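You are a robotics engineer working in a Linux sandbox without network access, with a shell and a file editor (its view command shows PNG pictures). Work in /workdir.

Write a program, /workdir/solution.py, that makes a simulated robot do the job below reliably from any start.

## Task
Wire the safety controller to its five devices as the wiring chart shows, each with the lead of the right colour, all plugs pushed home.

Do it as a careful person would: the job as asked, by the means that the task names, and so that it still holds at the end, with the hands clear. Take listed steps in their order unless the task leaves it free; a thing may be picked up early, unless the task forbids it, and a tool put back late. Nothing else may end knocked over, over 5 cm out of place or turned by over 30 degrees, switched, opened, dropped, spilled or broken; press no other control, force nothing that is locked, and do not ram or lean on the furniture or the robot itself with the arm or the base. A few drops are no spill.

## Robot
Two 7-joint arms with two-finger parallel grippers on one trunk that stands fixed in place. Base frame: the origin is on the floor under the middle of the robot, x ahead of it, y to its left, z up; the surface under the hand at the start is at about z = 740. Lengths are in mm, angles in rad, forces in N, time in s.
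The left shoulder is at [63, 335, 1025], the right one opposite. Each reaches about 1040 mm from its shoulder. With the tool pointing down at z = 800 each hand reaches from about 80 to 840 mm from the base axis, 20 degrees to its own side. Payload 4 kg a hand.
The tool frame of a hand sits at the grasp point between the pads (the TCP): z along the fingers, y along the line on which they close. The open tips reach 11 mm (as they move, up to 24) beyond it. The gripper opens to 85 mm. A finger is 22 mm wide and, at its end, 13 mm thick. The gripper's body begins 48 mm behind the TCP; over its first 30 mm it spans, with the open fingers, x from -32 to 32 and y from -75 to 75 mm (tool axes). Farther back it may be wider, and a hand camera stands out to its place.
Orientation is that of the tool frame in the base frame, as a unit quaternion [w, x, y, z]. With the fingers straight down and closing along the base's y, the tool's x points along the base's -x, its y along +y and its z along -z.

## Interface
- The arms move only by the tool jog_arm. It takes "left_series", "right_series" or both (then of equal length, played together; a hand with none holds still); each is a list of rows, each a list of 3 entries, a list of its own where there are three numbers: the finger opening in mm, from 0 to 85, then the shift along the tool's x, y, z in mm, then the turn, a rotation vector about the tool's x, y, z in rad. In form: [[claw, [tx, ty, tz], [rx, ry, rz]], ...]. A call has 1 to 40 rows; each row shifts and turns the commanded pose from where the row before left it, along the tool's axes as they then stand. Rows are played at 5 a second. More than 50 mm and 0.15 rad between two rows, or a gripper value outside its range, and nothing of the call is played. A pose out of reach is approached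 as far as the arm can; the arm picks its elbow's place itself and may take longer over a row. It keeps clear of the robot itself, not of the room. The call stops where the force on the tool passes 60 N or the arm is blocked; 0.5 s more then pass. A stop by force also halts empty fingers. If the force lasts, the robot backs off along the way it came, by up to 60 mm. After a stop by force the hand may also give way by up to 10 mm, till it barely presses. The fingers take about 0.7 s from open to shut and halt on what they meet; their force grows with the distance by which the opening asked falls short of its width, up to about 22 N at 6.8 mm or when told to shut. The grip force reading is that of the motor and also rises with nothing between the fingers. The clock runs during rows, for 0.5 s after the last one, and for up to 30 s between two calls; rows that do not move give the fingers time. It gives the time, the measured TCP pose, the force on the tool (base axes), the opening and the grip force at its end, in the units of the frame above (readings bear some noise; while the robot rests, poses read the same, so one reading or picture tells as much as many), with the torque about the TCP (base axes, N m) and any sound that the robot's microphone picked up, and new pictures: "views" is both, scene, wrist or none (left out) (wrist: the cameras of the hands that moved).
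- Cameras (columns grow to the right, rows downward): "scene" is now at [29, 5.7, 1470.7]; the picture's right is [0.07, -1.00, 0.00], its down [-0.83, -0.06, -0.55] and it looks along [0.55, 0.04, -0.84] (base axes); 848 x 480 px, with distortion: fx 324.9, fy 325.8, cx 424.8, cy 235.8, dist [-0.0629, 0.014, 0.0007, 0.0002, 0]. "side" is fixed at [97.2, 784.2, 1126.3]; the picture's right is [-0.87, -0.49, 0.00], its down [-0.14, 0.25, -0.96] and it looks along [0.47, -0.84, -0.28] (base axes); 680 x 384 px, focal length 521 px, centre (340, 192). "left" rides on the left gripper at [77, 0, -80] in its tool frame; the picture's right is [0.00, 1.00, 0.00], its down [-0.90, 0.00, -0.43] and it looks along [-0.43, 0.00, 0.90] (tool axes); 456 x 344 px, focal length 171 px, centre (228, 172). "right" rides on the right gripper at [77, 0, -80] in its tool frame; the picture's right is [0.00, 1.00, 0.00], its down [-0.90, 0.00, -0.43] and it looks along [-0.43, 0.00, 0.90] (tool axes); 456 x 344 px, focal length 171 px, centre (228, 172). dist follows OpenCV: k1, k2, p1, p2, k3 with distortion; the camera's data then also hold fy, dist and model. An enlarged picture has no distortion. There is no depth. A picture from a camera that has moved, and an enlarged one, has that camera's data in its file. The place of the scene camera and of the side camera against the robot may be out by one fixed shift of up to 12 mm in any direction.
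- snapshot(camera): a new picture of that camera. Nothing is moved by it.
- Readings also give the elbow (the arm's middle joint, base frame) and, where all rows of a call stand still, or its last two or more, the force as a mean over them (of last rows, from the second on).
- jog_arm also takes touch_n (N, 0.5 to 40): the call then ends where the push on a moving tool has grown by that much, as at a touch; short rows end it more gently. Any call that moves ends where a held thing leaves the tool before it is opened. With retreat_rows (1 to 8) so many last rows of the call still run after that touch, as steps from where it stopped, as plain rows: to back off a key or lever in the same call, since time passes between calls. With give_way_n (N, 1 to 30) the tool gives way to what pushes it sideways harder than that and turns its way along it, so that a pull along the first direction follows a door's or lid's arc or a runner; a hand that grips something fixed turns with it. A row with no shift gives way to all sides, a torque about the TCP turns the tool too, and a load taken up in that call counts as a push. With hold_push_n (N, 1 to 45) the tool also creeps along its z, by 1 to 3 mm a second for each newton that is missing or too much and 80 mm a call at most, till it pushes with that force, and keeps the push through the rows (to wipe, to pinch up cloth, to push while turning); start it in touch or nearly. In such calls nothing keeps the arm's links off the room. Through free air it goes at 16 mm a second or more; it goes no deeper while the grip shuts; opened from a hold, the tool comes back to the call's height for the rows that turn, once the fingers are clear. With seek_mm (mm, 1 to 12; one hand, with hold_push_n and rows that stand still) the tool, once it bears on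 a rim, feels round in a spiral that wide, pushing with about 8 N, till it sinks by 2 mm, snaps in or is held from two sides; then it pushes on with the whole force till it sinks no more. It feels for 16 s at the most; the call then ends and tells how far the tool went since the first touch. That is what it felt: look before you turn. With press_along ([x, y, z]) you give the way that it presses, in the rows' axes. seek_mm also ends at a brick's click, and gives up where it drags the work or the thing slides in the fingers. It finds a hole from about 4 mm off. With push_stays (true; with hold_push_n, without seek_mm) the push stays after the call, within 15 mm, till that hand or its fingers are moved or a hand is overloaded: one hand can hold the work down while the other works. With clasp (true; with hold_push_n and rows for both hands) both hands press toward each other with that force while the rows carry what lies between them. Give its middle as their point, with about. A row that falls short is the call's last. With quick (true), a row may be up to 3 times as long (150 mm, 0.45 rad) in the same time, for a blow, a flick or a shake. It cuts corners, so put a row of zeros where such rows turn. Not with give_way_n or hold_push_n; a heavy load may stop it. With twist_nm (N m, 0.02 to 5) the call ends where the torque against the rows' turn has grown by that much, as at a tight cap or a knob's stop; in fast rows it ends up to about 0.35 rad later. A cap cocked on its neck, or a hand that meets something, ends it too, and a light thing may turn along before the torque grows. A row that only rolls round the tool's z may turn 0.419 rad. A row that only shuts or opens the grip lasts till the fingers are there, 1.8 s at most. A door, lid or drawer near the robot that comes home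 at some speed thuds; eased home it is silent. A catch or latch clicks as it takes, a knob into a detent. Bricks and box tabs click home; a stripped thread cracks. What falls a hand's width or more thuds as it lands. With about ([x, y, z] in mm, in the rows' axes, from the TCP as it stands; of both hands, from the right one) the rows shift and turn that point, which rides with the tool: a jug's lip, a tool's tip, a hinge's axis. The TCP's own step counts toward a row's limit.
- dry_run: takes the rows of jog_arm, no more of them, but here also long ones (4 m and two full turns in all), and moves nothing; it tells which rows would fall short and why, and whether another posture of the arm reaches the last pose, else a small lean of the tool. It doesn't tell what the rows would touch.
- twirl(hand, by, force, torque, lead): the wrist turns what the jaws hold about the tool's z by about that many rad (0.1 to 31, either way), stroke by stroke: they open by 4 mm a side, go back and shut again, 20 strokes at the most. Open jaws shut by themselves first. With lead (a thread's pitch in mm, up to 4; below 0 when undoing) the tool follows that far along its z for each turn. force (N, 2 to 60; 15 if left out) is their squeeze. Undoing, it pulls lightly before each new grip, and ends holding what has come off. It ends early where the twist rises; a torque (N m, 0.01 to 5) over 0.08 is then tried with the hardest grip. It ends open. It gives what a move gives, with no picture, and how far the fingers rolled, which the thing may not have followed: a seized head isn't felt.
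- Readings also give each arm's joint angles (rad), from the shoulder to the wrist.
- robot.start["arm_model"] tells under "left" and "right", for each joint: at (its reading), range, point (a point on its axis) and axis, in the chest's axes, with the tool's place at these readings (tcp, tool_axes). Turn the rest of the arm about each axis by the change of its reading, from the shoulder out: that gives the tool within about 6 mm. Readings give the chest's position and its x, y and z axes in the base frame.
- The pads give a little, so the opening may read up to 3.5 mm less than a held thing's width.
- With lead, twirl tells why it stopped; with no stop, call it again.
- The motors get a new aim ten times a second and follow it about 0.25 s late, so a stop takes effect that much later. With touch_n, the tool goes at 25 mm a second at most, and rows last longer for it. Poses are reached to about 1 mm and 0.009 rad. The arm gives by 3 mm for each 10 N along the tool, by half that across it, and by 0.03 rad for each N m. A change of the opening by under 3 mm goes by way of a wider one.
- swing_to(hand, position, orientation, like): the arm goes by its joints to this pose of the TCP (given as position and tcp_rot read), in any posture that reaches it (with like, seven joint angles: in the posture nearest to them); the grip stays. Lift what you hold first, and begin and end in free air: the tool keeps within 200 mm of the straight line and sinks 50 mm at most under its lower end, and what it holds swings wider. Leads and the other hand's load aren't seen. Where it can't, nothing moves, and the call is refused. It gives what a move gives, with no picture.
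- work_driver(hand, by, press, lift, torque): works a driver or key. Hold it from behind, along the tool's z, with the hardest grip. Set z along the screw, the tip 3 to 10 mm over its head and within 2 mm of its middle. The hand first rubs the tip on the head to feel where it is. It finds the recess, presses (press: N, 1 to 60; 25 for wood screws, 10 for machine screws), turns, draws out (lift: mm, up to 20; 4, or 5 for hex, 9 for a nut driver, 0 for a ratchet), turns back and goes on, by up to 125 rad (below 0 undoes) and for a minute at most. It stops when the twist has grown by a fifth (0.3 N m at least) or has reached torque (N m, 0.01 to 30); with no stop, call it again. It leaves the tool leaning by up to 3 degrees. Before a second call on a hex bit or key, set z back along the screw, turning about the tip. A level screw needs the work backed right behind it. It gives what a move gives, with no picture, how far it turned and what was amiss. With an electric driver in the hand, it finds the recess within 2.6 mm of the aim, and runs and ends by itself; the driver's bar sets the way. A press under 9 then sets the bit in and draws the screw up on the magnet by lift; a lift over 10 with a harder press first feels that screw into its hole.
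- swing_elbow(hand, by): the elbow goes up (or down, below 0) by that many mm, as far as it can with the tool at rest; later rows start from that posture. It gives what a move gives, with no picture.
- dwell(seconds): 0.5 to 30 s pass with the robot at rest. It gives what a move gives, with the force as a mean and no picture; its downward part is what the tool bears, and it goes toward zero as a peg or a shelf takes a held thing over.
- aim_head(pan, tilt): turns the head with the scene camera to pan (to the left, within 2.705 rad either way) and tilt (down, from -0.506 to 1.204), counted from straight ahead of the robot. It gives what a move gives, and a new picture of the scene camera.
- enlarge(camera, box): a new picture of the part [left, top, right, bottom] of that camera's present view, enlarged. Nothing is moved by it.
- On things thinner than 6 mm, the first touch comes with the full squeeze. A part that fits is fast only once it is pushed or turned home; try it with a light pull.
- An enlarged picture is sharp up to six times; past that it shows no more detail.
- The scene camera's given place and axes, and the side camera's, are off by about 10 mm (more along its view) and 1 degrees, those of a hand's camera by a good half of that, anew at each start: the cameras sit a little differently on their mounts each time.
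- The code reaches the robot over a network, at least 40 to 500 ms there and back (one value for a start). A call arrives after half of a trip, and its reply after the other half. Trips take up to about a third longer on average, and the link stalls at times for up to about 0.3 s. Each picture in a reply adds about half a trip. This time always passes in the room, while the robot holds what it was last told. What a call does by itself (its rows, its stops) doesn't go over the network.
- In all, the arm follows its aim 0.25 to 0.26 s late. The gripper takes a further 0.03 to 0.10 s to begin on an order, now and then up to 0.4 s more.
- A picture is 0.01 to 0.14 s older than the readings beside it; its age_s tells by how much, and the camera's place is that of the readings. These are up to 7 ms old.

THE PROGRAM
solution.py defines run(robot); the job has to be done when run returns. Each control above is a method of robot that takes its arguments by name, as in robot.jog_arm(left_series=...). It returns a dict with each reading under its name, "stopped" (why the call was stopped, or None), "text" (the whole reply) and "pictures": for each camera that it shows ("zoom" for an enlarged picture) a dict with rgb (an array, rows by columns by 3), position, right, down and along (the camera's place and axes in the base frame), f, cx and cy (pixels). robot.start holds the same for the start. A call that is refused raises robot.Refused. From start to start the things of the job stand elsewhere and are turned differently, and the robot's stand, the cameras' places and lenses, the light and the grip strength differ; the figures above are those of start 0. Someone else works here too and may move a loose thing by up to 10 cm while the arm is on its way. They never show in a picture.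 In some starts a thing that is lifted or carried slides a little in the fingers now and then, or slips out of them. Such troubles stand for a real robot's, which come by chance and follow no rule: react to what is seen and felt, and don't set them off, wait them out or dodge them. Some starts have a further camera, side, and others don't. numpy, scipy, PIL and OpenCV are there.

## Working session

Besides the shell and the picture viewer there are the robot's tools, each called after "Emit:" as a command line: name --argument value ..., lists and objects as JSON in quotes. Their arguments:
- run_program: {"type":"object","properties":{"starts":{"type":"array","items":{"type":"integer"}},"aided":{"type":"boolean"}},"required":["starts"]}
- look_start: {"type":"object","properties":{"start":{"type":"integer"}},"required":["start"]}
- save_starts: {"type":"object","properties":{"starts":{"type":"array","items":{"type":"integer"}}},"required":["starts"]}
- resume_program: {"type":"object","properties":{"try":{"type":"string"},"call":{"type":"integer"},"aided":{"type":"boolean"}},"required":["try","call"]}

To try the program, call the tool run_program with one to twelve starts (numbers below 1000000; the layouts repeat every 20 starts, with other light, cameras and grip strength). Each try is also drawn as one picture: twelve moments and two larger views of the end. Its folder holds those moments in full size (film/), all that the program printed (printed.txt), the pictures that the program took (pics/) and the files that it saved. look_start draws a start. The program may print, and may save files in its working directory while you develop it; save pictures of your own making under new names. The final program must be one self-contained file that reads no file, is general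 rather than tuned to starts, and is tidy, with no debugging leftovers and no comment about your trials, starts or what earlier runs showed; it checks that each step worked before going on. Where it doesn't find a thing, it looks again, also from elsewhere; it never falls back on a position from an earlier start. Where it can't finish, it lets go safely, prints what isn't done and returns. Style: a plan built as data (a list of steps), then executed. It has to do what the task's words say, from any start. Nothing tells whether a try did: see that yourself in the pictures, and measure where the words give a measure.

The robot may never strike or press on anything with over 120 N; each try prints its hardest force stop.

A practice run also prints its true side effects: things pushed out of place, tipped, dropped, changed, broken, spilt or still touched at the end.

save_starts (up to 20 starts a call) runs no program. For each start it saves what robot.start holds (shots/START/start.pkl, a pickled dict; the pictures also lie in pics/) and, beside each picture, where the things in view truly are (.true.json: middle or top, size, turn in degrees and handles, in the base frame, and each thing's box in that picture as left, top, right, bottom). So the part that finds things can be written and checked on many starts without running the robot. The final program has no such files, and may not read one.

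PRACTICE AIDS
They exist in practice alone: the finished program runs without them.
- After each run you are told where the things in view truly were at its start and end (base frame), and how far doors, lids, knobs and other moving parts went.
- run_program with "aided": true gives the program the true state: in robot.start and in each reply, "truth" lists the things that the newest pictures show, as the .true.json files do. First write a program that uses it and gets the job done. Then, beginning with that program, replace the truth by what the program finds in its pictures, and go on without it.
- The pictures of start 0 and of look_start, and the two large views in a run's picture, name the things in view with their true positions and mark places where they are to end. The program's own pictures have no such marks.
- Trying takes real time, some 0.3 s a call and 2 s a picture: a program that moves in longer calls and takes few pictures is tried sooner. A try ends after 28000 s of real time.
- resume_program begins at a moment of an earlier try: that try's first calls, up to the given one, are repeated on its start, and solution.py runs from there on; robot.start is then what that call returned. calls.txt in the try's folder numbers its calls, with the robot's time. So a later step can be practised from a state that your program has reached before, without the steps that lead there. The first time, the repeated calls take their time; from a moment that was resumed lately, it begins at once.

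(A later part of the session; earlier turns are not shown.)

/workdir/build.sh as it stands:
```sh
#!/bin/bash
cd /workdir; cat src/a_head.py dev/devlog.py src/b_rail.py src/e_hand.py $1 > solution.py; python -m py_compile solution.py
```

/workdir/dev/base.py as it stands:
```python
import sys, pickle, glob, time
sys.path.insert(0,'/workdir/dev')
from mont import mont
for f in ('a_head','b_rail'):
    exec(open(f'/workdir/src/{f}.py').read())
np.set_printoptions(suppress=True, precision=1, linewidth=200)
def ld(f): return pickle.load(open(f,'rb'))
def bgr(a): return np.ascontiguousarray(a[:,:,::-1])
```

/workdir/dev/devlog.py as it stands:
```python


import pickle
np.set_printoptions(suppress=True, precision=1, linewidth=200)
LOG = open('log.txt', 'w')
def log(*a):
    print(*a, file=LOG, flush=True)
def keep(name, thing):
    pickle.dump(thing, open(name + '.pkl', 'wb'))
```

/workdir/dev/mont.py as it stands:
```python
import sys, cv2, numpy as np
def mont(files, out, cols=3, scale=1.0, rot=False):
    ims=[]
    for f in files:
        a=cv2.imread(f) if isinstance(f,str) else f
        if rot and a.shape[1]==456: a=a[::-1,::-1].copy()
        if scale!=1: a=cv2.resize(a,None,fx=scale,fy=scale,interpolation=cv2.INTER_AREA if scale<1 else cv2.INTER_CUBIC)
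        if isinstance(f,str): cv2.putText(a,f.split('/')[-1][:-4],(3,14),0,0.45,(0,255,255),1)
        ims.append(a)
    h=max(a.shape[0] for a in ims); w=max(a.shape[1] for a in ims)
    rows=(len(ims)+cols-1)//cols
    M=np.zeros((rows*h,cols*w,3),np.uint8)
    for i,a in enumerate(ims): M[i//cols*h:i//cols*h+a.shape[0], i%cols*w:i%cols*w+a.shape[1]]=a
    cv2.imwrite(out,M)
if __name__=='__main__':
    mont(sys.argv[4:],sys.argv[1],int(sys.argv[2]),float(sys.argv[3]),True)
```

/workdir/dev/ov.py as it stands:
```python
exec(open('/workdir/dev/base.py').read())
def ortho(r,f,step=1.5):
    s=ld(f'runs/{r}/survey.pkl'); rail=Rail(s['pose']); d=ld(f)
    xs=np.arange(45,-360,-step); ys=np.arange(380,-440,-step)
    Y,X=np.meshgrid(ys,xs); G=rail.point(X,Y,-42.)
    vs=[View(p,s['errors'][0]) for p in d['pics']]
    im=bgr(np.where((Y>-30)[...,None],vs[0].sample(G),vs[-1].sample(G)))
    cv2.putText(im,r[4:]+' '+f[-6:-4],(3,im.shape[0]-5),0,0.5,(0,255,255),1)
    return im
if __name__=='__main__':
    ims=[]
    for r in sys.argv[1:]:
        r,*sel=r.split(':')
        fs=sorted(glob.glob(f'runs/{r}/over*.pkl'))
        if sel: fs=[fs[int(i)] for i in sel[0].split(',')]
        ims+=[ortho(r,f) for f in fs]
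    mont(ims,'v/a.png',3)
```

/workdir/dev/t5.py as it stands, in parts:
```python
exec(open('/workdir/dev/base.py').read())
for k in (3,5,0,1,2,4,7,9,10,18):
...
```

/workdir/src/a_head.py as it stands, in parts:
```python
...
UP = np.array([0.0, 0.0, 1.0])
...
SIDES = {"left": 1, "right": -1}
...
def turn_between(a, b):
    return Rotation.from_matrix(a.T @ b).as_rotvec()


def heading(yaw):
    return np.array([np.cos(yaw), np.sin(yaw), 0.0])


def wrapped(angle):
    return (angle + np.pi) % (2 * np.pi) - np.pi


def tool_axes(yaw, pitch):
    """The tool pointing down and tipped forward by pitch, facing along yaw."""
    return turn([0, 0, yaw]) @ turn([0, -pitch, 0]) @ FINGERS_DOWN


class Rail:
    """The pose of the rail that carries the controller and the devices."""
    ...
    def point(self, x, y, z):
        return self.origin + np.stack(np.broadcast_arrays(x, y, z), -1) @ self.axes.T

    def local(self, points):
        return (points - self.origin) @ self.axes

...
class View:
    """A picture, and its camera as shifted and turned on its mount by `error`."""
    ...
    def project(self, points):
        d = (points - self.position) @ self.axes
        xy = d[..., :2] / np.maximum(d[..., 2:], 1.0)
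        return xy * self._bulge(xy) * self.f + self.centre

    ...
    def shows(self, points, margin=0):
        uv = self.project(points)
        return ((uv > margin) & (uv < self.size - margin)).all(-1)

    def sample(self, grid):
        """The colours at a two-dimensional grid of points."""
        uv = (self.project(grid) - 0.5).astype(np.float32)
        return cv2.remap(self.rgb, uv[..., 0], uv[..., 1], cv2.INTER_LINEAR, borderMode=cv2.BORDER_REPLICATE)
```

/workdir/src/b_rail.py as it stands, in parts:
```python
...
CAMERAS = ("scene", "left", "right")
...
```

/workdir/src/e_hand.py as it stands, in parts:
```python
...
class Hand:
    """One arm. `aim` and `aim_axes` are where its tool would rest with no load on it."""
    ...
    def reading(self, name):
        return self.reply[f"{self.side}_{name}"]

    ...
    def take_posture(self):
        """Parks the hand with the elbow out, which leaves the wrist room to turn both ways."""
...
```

View /workdir/v/a.png

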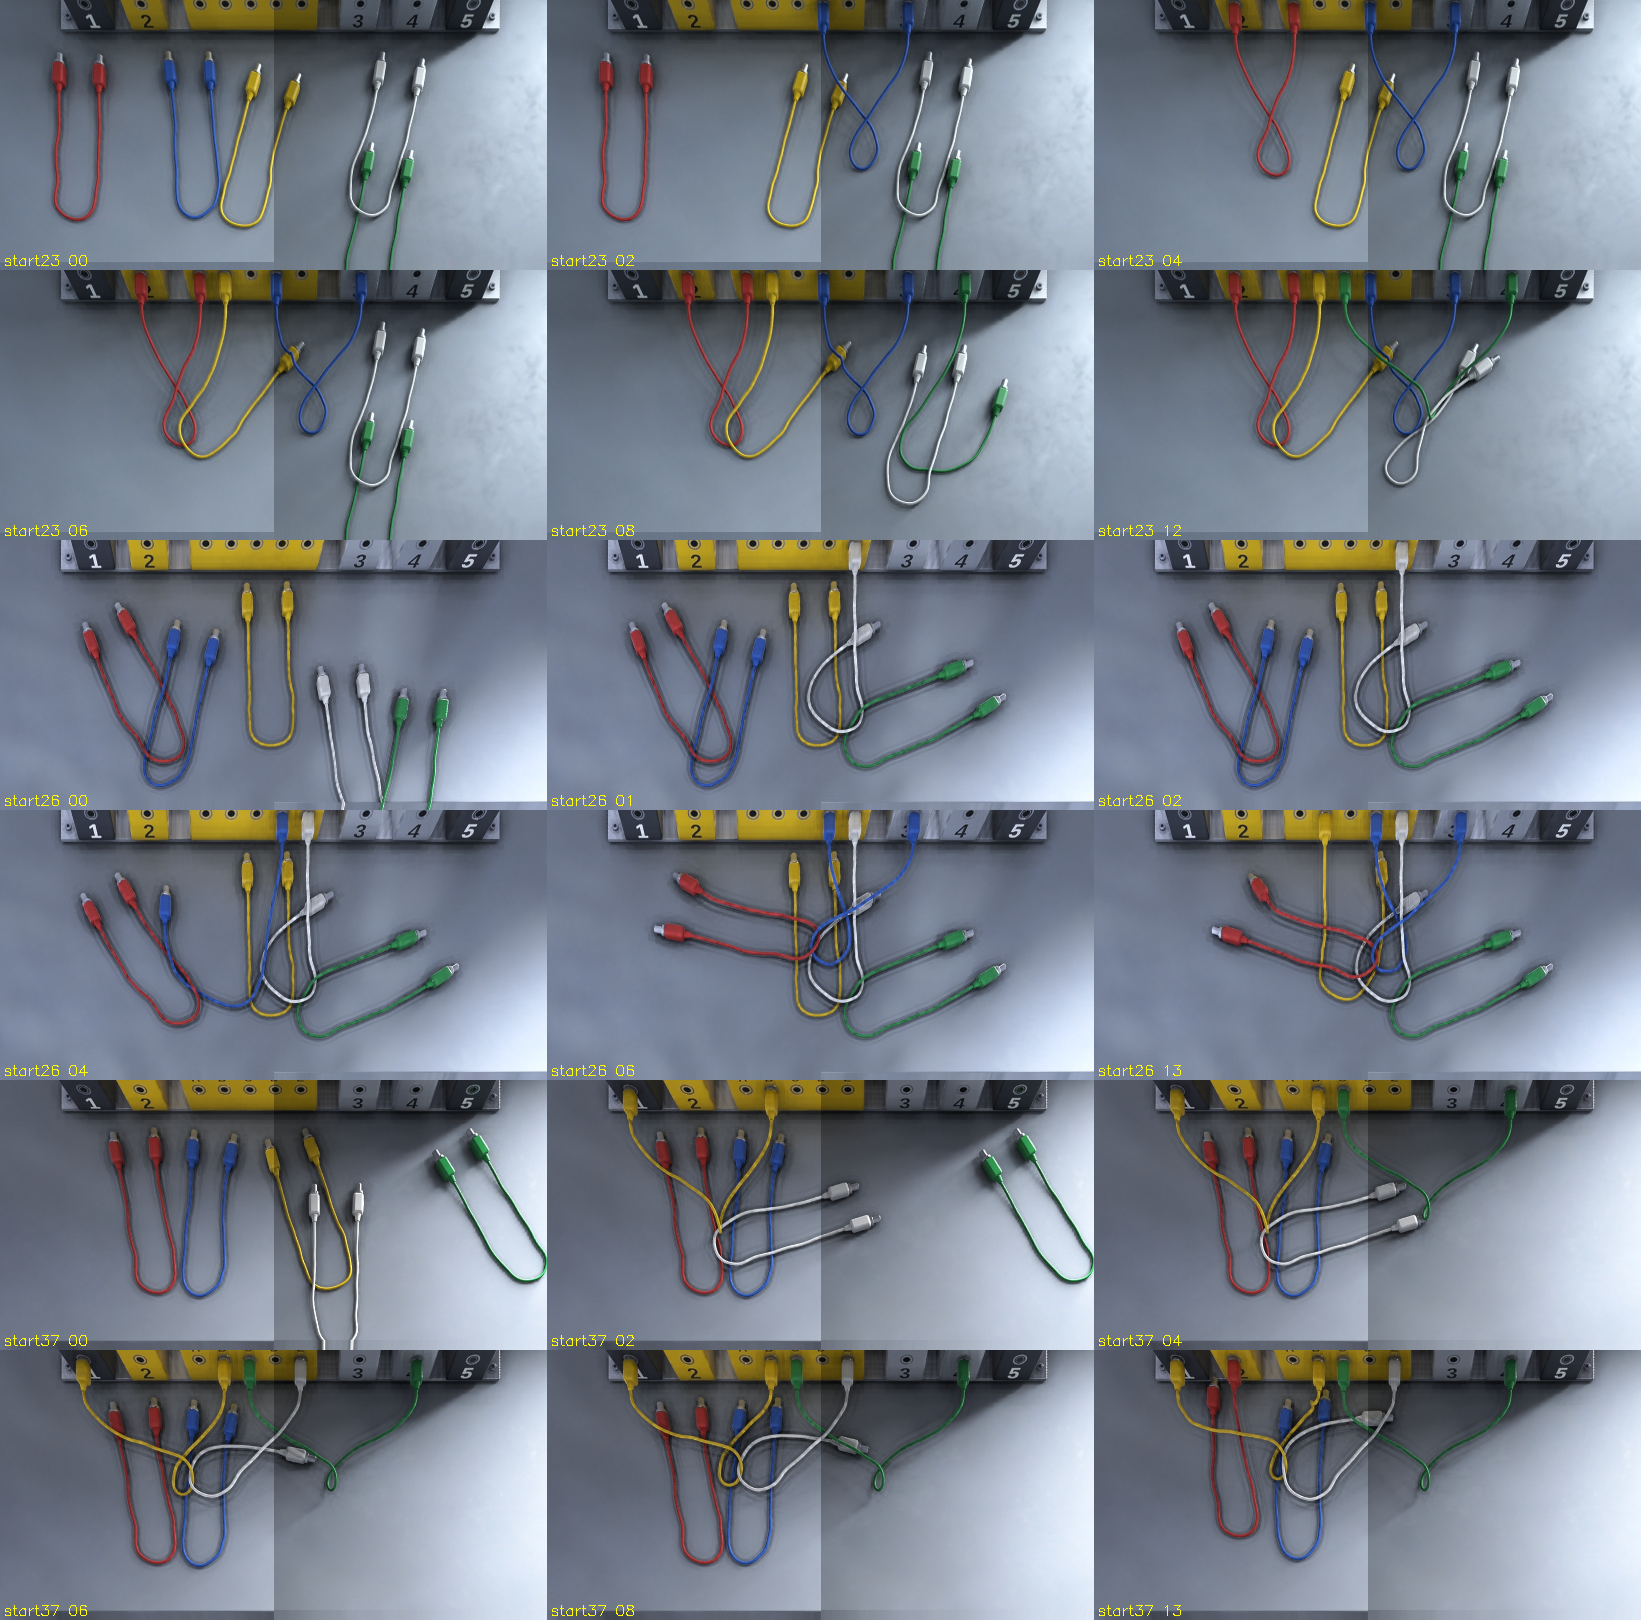

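```bash
cd /workdir; python dev/ov.py 009_start9:2,4,6,7,8,-1 009_start18:2,4,6,7,8,-1 009_start7:2,4,5,6,7,-1
```

```text
(no output)
```

View /workdir/v/a.png

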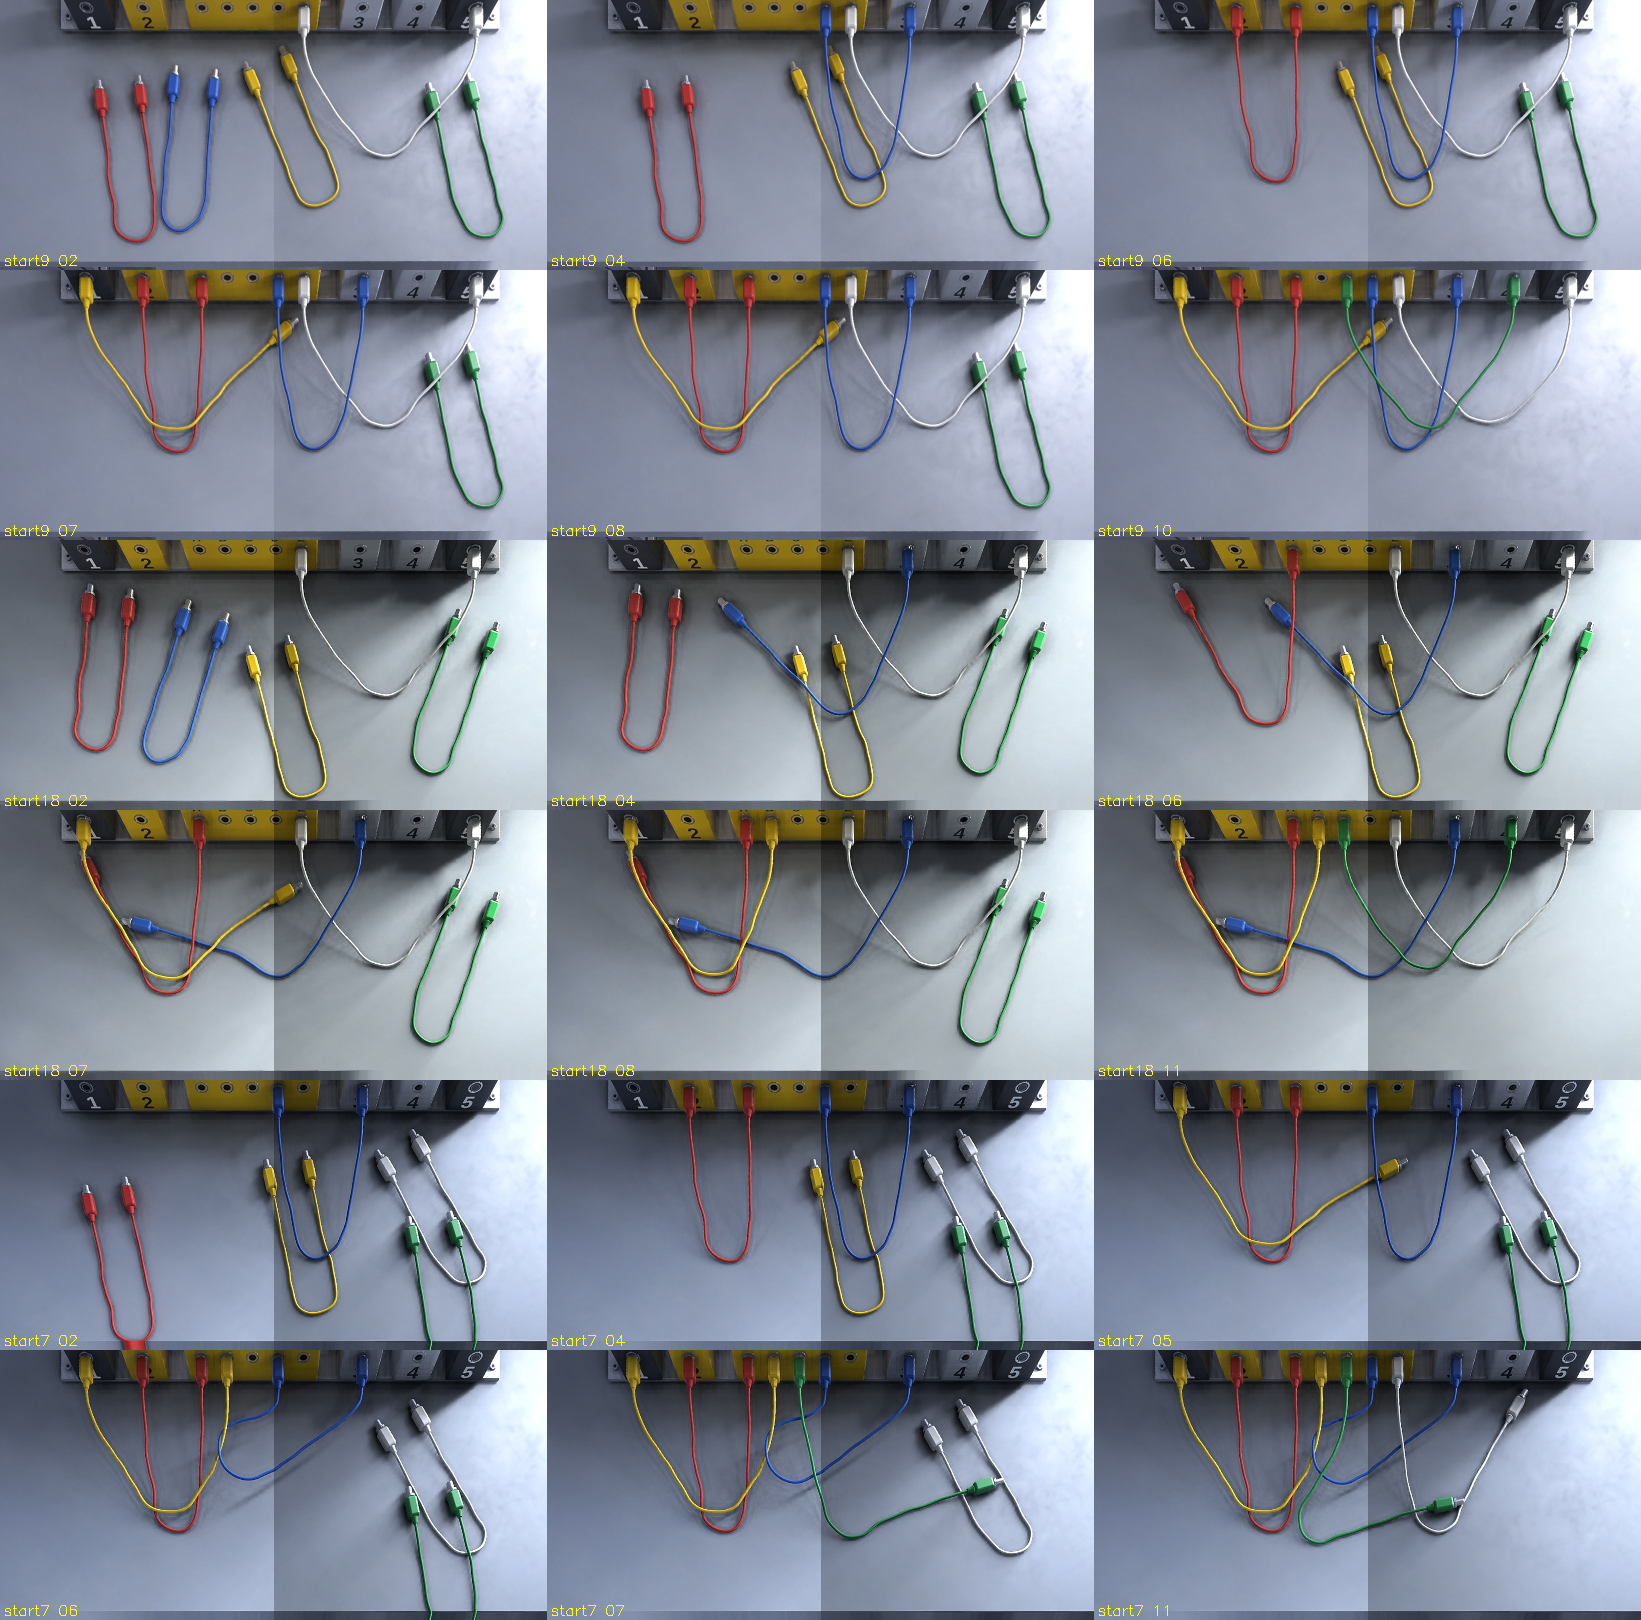

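```bash
cd /workdir; cat > dev/t6.py <<'E'
exec(open('/workdir/dev/base.py').read())
ims=[]
for r in sorted(glob.glob('runs/011_*')):
    s=ld(f'{r}/survey.pkl'); rail=Rail(s['pose']); n=0
    for f in sorted(glob.glob(f'{r}/near*.pkl')):
        d=ld(f); t=d['target']
        if not t['name'].startswith('white') or n>=2: continue
        n+=1
        v=View(d['pics'][1],s['errors'][CAMERAS.index(d['side'])]); c=rail.local(np.array(t['centre']))
        Y,X=np.meshgrid(c[1]+np.arange(90,-90,-.7),c[0]+np.arange(60,-125,-.7))
        im=bgr(v.sample(rail.point(X,Y,-42.))); cv2.putText(im,r[-2:]+' '+f[-6:-4],(3,im.shape[0]-5),0,0.5,(0,255,255),1); ims.append(im)
mont(ims,'v/a.png',6)
E
python dev/t6.py
```

```text
(no output)
```

View /workdir/v/a.png

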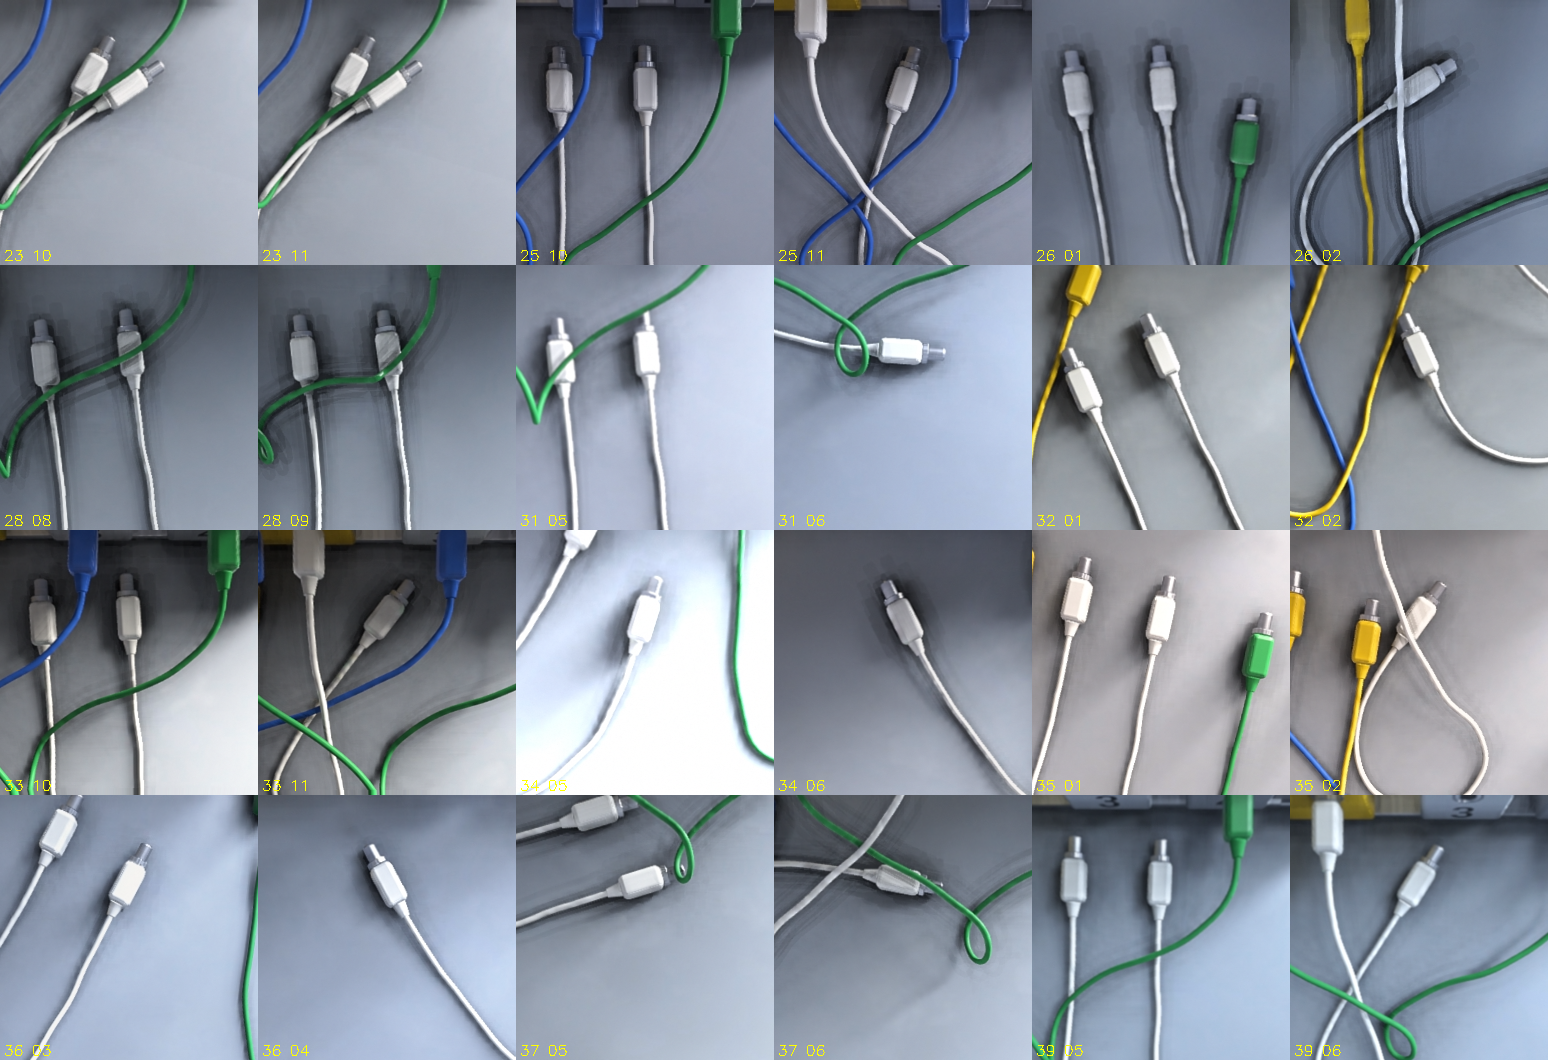

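```bash
cd /workdir && cat > dev/x.py <<'E'
def run(robot):
    global ELBOW_OUT
    np.set_printoptions(precision=2)
    base = list(ELBOW_OUT)
    for flip in (1, 0):
        ELBOW_OUT = base[:4] + [base[4] - np.pi, -base[5], base[6] - np.pi] if flip else base
        for side, sg in SIDES.items():
            h = Hand(robot, side)
            if not flip: h.reply = robot.dwell(seconds=0.5); h.aim, h.aim_axes = h.position, h.axes
            h.take_posture(); log('#', flip, side, h.reply['clock'], np.array(h.reading('joint angles')))
            for x in (400, 660):
                for y in (-300, -150, 0, 200, 450):
                    row = ''
                    for yaw in np.arange(-2.4, 2.5, 0.4):
                        p = np.array([x, y * sg, 765.])
                        path = [(p + 170 * UP, tool_axes(0, 0)), (p + 70 * UP, tool_axes(yaw * sg, 0.25)), (p, tool_axes(yaw * sg, 0.25))]
                        rows = []; pos, ax = h.aim, h.aim_axes
                        for g, ga in path:
                            rows.append([0.0, (ax.T @ (g - pos)).tolist(), turn_between(ax, ga).tolist()]); pos, ax = g, ga
                        t = robot.dry_run(**{side + '_series': rows})['text']
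                        row += '+' if t.startswith('every') else (t.split('joint ')[1][0] if 'joint ' in t else '?')
                    log('#   ', x, y, row)
E
./build.sh dev/x.py
```

```text
(no output)
```

Emit:
run_program --starts '[9]' --aided true

```text
start 9: the program crashed; ended at 84 s after 134 calls; force stops 0; side effects: none; picture: runs/012_start9/film.png
truly, at the start (base frame, mm): red lead middle [367.0, 216.0, 743.0]; red plug middle [490.0, 260.0, 748.0], turned -84.0 degrees; red plug middle [496.0, 200.0, 748.0], turned -84.0 degrees; yellow lead middle [414.0, -43.0, 743.0]; yellow plug middle [518.0, 33.0, 748.0], turned -67.0 degrees; yellow plug middle [541.0, -22.0, 748.0], turned -67.0 degrees; green lead middle [371.0, -299.0, 743.0]; green plug middle [486.0, -238.0, 748.0], turned -76.0 degrees; green plug middle [501.0, -296.0, 748.0], turned -76.0 degrees; blue lead middle [383.0, 133.0, 743.0]; blue plug middle [512.0, 150.0, 748.0], turned -96.0 degrees; blue plug middle [506.0, 91.0, 748.0], turned -96.0 degrees; white lead middle [317.0, -141.0, 743.0]; white plug middle [439.0, -95.0, 748.0], turned -83.0 degrees; white plug middle [446.0, -154.0, 748.0], turned -83.0 degrees; wiring chart middle [755.0, -24.0, 913.0], turned -91.0 degrees
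truly, at the end (base frame, mm): red lead middle [367.0, 216.0, 743.0]; red plug middle [490.0, 260.0, 748.0], turned -84.0 degrees; red plug middle [496.0, 200.0, 748.0], turned -84.0 degrees; yellow lead middle [414.0, -43.0, 743.0]; yellow plug middle [518.0, 33.0, 748.0], turned -67.0 degrees; yellow plug middle [541.0, -22.0, 748.0], turned -67.0 degrees; green lead middle [371.0, -299.0, 743.0]; green plug middle [486.0, -238.0, 748.0], turned -76.0 degrees; green plug middle [501.0, -296.0, 748.0], turned -76.0 degrees; blue lead middle [383.0, 133.0, 743.0]; blue plug middle [512.0, 150.0, 748.0], turned -96.0 degrees; blue plug middle [506.0, 91.0, 748.0], turned -96.0 degrees; white lead middle [317.0, -141.0, 743.0]; white plug middle [439.0, -95.0, 748.0], turned -83.0 degrees; white plug middle [446.0, -154.0, 748.0], turned -83.0 degrees
Traceback (most recent call last):
  File "solution.py", line 376, in run
    h.take_posture(); log('#', flip, side, h.reply['clock'], np.array(h.reading('joint angles')))
    ~~~~~~~~~~~~~~^^
  File "solution.py", line 363, in take_posture
    self.reply = self.robot.swing_to(hand=self.side, position=position.tolist(),
                 ~~~~~~~~~~~~~~~~~~~^^^^^^^^^^^^^^^^^^^^^^^^^^^^^^^^^^^^^^^^^^^^
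Refused: it found no way there; nothing moved
```

```bash
cd /workdir && grep '^#' runs/012_start9/log.txt
```

```text
# 1 left 19.1 [-1.65  0.57 -1.88  1.75 -2.6  -1.59 -0.48]
#    400 -300 ?????????????
#    400 -150 ?????????????
#    400 0 +++++++++????
#    400 200 +++++++++++++
#    400 450 +++++++++++++
#    660 -300 4444444444444
#    660 -150 4444444444444
#    660 0 +++++++++++44
#    660 200 +++++++++++++
#    660 450 +++++++++++++
```

```bash
cd /workdir && cat > dev/x.py <<'E'
def run(robot):
    np.set_printoptions(precision=2)
    for side, sg in SIDES.items():
        h = Hand(robot, side)
        h.take_posture(); log('#', side, h.reply['clock'], np.array(h.reading('joint angles')))
        def dry(path):
            rows = []; pos, ax = h.aim, h.aim_axes
            for g, ga in path:
                rows.append([0.0, (ax.T @ (g - pos)).tolist(), turn_between(ax, ga).tolist()]); pos, ax = g, ga
            t = robot.dry_run(**{side + '_series': rows})['text']
            return '+' if t.startswith('every') else (t.split('joint ')[1][0] if 'joint ' in t else '?')
        for x in (420, 560, 670):
            for y in (-300, -225, -150, -75, 0, 200, 450):
                p = np.array([x, y * sg, 765.])
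                row = ''.join(dry([(p + 70 * UP, tool_axes(yaw * sg, 0.25)), (p, tool_axes(yaw * sg, 0.25))]) for yaw in np.arange(-1.6, 1.7, 0.4))
                log('#   ', x, y, row, dry([(p + [60, 0, 175], tool_axes(0, 0))]), dry([(p + [0, 0, 140], tool_axes(0, 0.25))]), dry([(p + [0, 0, 42], tool_axes(0, 0.25))]))
E
./build.sh dev/x.py
```

```text
(no output)
```

Emit:
run_program --starts '[9]'

```text
start 9: the program ran to its end; ended at 248 s after 508 calls; force stops 0; side effects: none; picture: runs/013_start9/film.png
truly, at the start (base frame, mm): red lead middle [367.0, 216.0, 743.0]; red plug middle [490.0, 260.0, 748.0], turned -84.0 degrees; red plug middle [496.0, 200.0, 748.0], turned -84.0 degrees; yellow lead middle [414.0, -43.0, 743.0]; yellow plug middle [518.0, 33.0, 748.0], turned -67.0 degrees; yellow plug middle [541.0, -22.0, 748.0], turned -67.0 degrees; green lead middle [371.0, -299.0, 743.0]; green plug middle [486.0, -238.0, 748.0], turned -76.0 degrees; green plug middle [501.0, -296.0, 748.0], turned -76.0 degrees; blue lead middle [383.0, 133.0, 743.0]; blue plug middle [512.0, 150.0, 748.0], turned -96.0 degrees; blue plug middle [506.0, 91.0, 748.0], turned -96.0 degrees; white lead middle [317.0, -141.0, 743.0]; white plug middle [439.0, -95.0, 748.0], turned -83.0 degrees; white plug middle [446.0, -154.0, 748.0], turned -83.0 degrees; wiring chart middle [755.0, -24.0, 913.0], turned -91.0 degrees
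truly, at the end (base frame, mm): red lead middle [367.0, 216.0, 743.0]; red plug middle [490.0, 260.0, 748.0], turned -84.0 degrees; red plug middle [496.0, 200.0, 748.0], turned -84.0 degrees; yellow lead middle [414.0, -43.0, 743.0]; yellow plug middle [518.0, 33.0, 748.0], turned -67.0 degrees; yellow plug middle [541.0, -22.0, 748.0], turned -67.0 degrees; green lead middle [371.0, -299.0, 743.0]; green plug middle [486.0, -238.0, 748.0], turned -76.0 degrees; green plug middle [501.0, -296.0, 748.0], turned -76.0 degrees; blue lead middle [383.0, 133.0, 743.0]; blue plug middle [512.0, 150.0, 748.0], turned -96.0 degrees; blue plug middle [506.0, 91.0, 748.0], turned -96.0 degrees; white lead middle [317.0, -141.0, 743.0]; white plug middle [439.0, -95.0, 748.0], turned -83.0 degrees; white plug middle [446.0, -154.0, 748.0], turned -83.0 degrees
```

```bash
cd /workdir && grep '^#' runs/013_start9/log.txt
```

```text
# left 7.0 [-1.56  0.7  -1.97  1.75  0.64  1.68  2.51]
#    420 -300 ????????? ? ? +
#    420 -225 ???++???? ? ? +
#    420 -150 ???+++??? ? ? +
#    420 -75 ++++++??? ? + +
#    420 0 +++++++?? + + +
#    420 200 6++++++++ + + +
#    420 450 667++++++ + + +
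#    560 -300 ????????? ? ? ?
#    560 -225 7???????? 4 ? ?
#    560 -150 7+??????? 4 ? ?
#    560 -75 7+++????+ + ? ?
#    560 0 7++++++++ + + +
#    560 200 67+++++++ + + +
#    560 450 667++++++ + + +
#    670 -300 77??????? 4 ? ?
#    670 -225 7774????4 4 ? ?
#    670 -150 77+++4444 4 + +
#    670 -75 77+++++44 4 + +
#    670 0 77++++++4 4 + +
#    670 200 67+++++++ + + +
#    670 450 667++++++ + + +
# right 131.1 [-1.56  0.69 -1.96  1.75  0.63  1.68  2.52]
#    420 -300 7+++++444 4 + +
#    420 -225 7++++++++ + + +
#    420 -150 +++++++++ + + +
#    420 -75 +++++++++ + + +
#    420 0 +++++++++ + + +
#    420 200 6++++++++ + + +
#    420 450 667++++++ + + +
#    560 -300 77+444444 4 4 4
#    560 -225 77++++444 4 + +
#    560 -150 7+++++++4 4 + +
#    560 -75 7++++++++ + + +
#    560 0 7++++++++ + + +
#    560 200 67+++++++ + + +
#    560 450 667++++++ + + +
#    670 -300 774444444 4 4 4
#    670 -225 777444444 4 4 4
#    670 -150 77+++4444 4 4 +
#    670 -75 77+++++44 4 + +
#    670 0 77++++++4 4 + +
#    670 200 67+++++++ + + +
#    670 450 667++++++ + + +
```

```bash
cd /workdir; cat > dev/data.py <<'E'
def samples(kind, runs='runs/0[01][19]_*'):
    for r in sorted(glob.glob(runs)):
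        if not glob.glob(f'{r}/survey.pkl'): continue
        s=ld(f'{r}/survey.pkl'); rail=Rail(s['pose'])
        for f in sorted(glob.glob(f'{r}/{kind}*.pkl')):
            d=ld(f)
            if kind=='over': views=[View(p,s['errors'][0]) for p in d['pics']]
            else: views=[View(d['pics'][1],s['errors'][CAMERAS.index(d['side'])])]
            truth=[(t['name'].split()[0], rail.local(np.array(t['centre'])), wrapped(np.radians(t['yaw']+90)-rail.yaw), t['tilt']) for t in d['truth'] if 'plug' in t['name']]
            yield f[5:-4].replace('start',''), rail, views, truth, d
E
cat > dev/t7.py <<'E'
exec(open('/workdir/dev/base.py').read()); exec(open('dev/data.py').read())
st={}
for kind in ('over','near'):
  for name,rail,views,truth,d in samples(kind):
    if kind=='over' and int(name[-2:])%3: continue
    for v in views:
        L=np.log(v.rgb[::4,::4].reshape(-1,3)+6.); tint=np.median(L-L.mean(1,keepdims=True),0)
        for col,c,yaw,tilt in truth:
            p=rail.point(*(c-4*heading(yaw)))
            if not v.shows(p,10) or c[2]>-35: continue
            u,w=v.project(p).astype(int); px=np.median(v.rgb[w-4:w+5,u-4:u+5].reshape(-1,3),0)
            l=np.log(px+6); ch=l-l.mean()-tint
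            a=(ch[0]-ch[2])/2**.5; b=(2*ch[1]-ch[0]-ch[2])/6**.5
            st.setdefault((kind,col),[]).append((np.hypot(a,b),np.degrees(np.arctan2(b,a)),px.max()))
np.set_printoptions(precision=2)
for k in sorted(st):
    a=np.array(st[k]); 
    if k[1]=='blue': a[:,1]%=360
    print(k,len(a),'mag',np.percentile(a[:,0],[0,2,10,50,90,100]),'hue',np.percentile(a[:,1],[2,10,50,90,98]).round(),'max',np.percentile(a[:,2],[2,50,98]))
E
python dev/t7.py
```

```text
('near', 'blue') 120 mag [0.02 0.4  0.6  0.72 0.8  0.91] hue [180. 182. 184. 187. 330.] max [ 67.08 136.   199.72]
('near', 'green') 100 mag [0.06 0.22 0.41 0.63 0.74 0.77] hue [ 87. 100. 106. 110. 112.] max [ 80.86 173.5  233.1 ]
('near', 'red') 117 mag [0.04 0.81 0.85 0.96 1.02 1.06] hue [-27. -27. -26. -25. -24.] max [ 89.   129.   179.16]
('near', 'white') 152 mag [0.   0.01 0.05 0.08 0.12 0.53] hue [-24.   0.   7.  12.  83.] max [ 71.02 185.5  255.  ]
('near', 'yellow') 147 mag [0.02 0.17 0.82 1.27 1.5  1.78] hue [ 2. 21. 23. 24. 37.] max [ 90.76 166.   253.08]
('over', 'blue') 141 mag [0.42 0.58 0.62 0.72 0.78 0.84] hue [181. 182. 183. 186. 189.] max [ 70.8 132.  183.8]
('over', 'green') 152 mag [0.21 0.23 0.29 0.57 0.73 0.77] hue [ 88.  95. 105. 110. 111.] max [ 73. 166. 216.]
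('over', 'red') 118 mag [0.86 0.87 0.9  0.98 1.04 1.06] hue [-27. -27. -26. -25. -23.] max [101.68 128.   174.  ]
('over', 'white') 156 mag [0.04 0.05 0.06 0.07 0.11 0.73] hue [-9.  1.  8. 12. 15.] max [107.2 177.  254.8]
('over', 'yellow') 256 mag [0.08 0.32 1.16 1.38 1.62 1.97] hue [14. 22. 23. 24. 45.] max [ 83.  167.  240.9]
```

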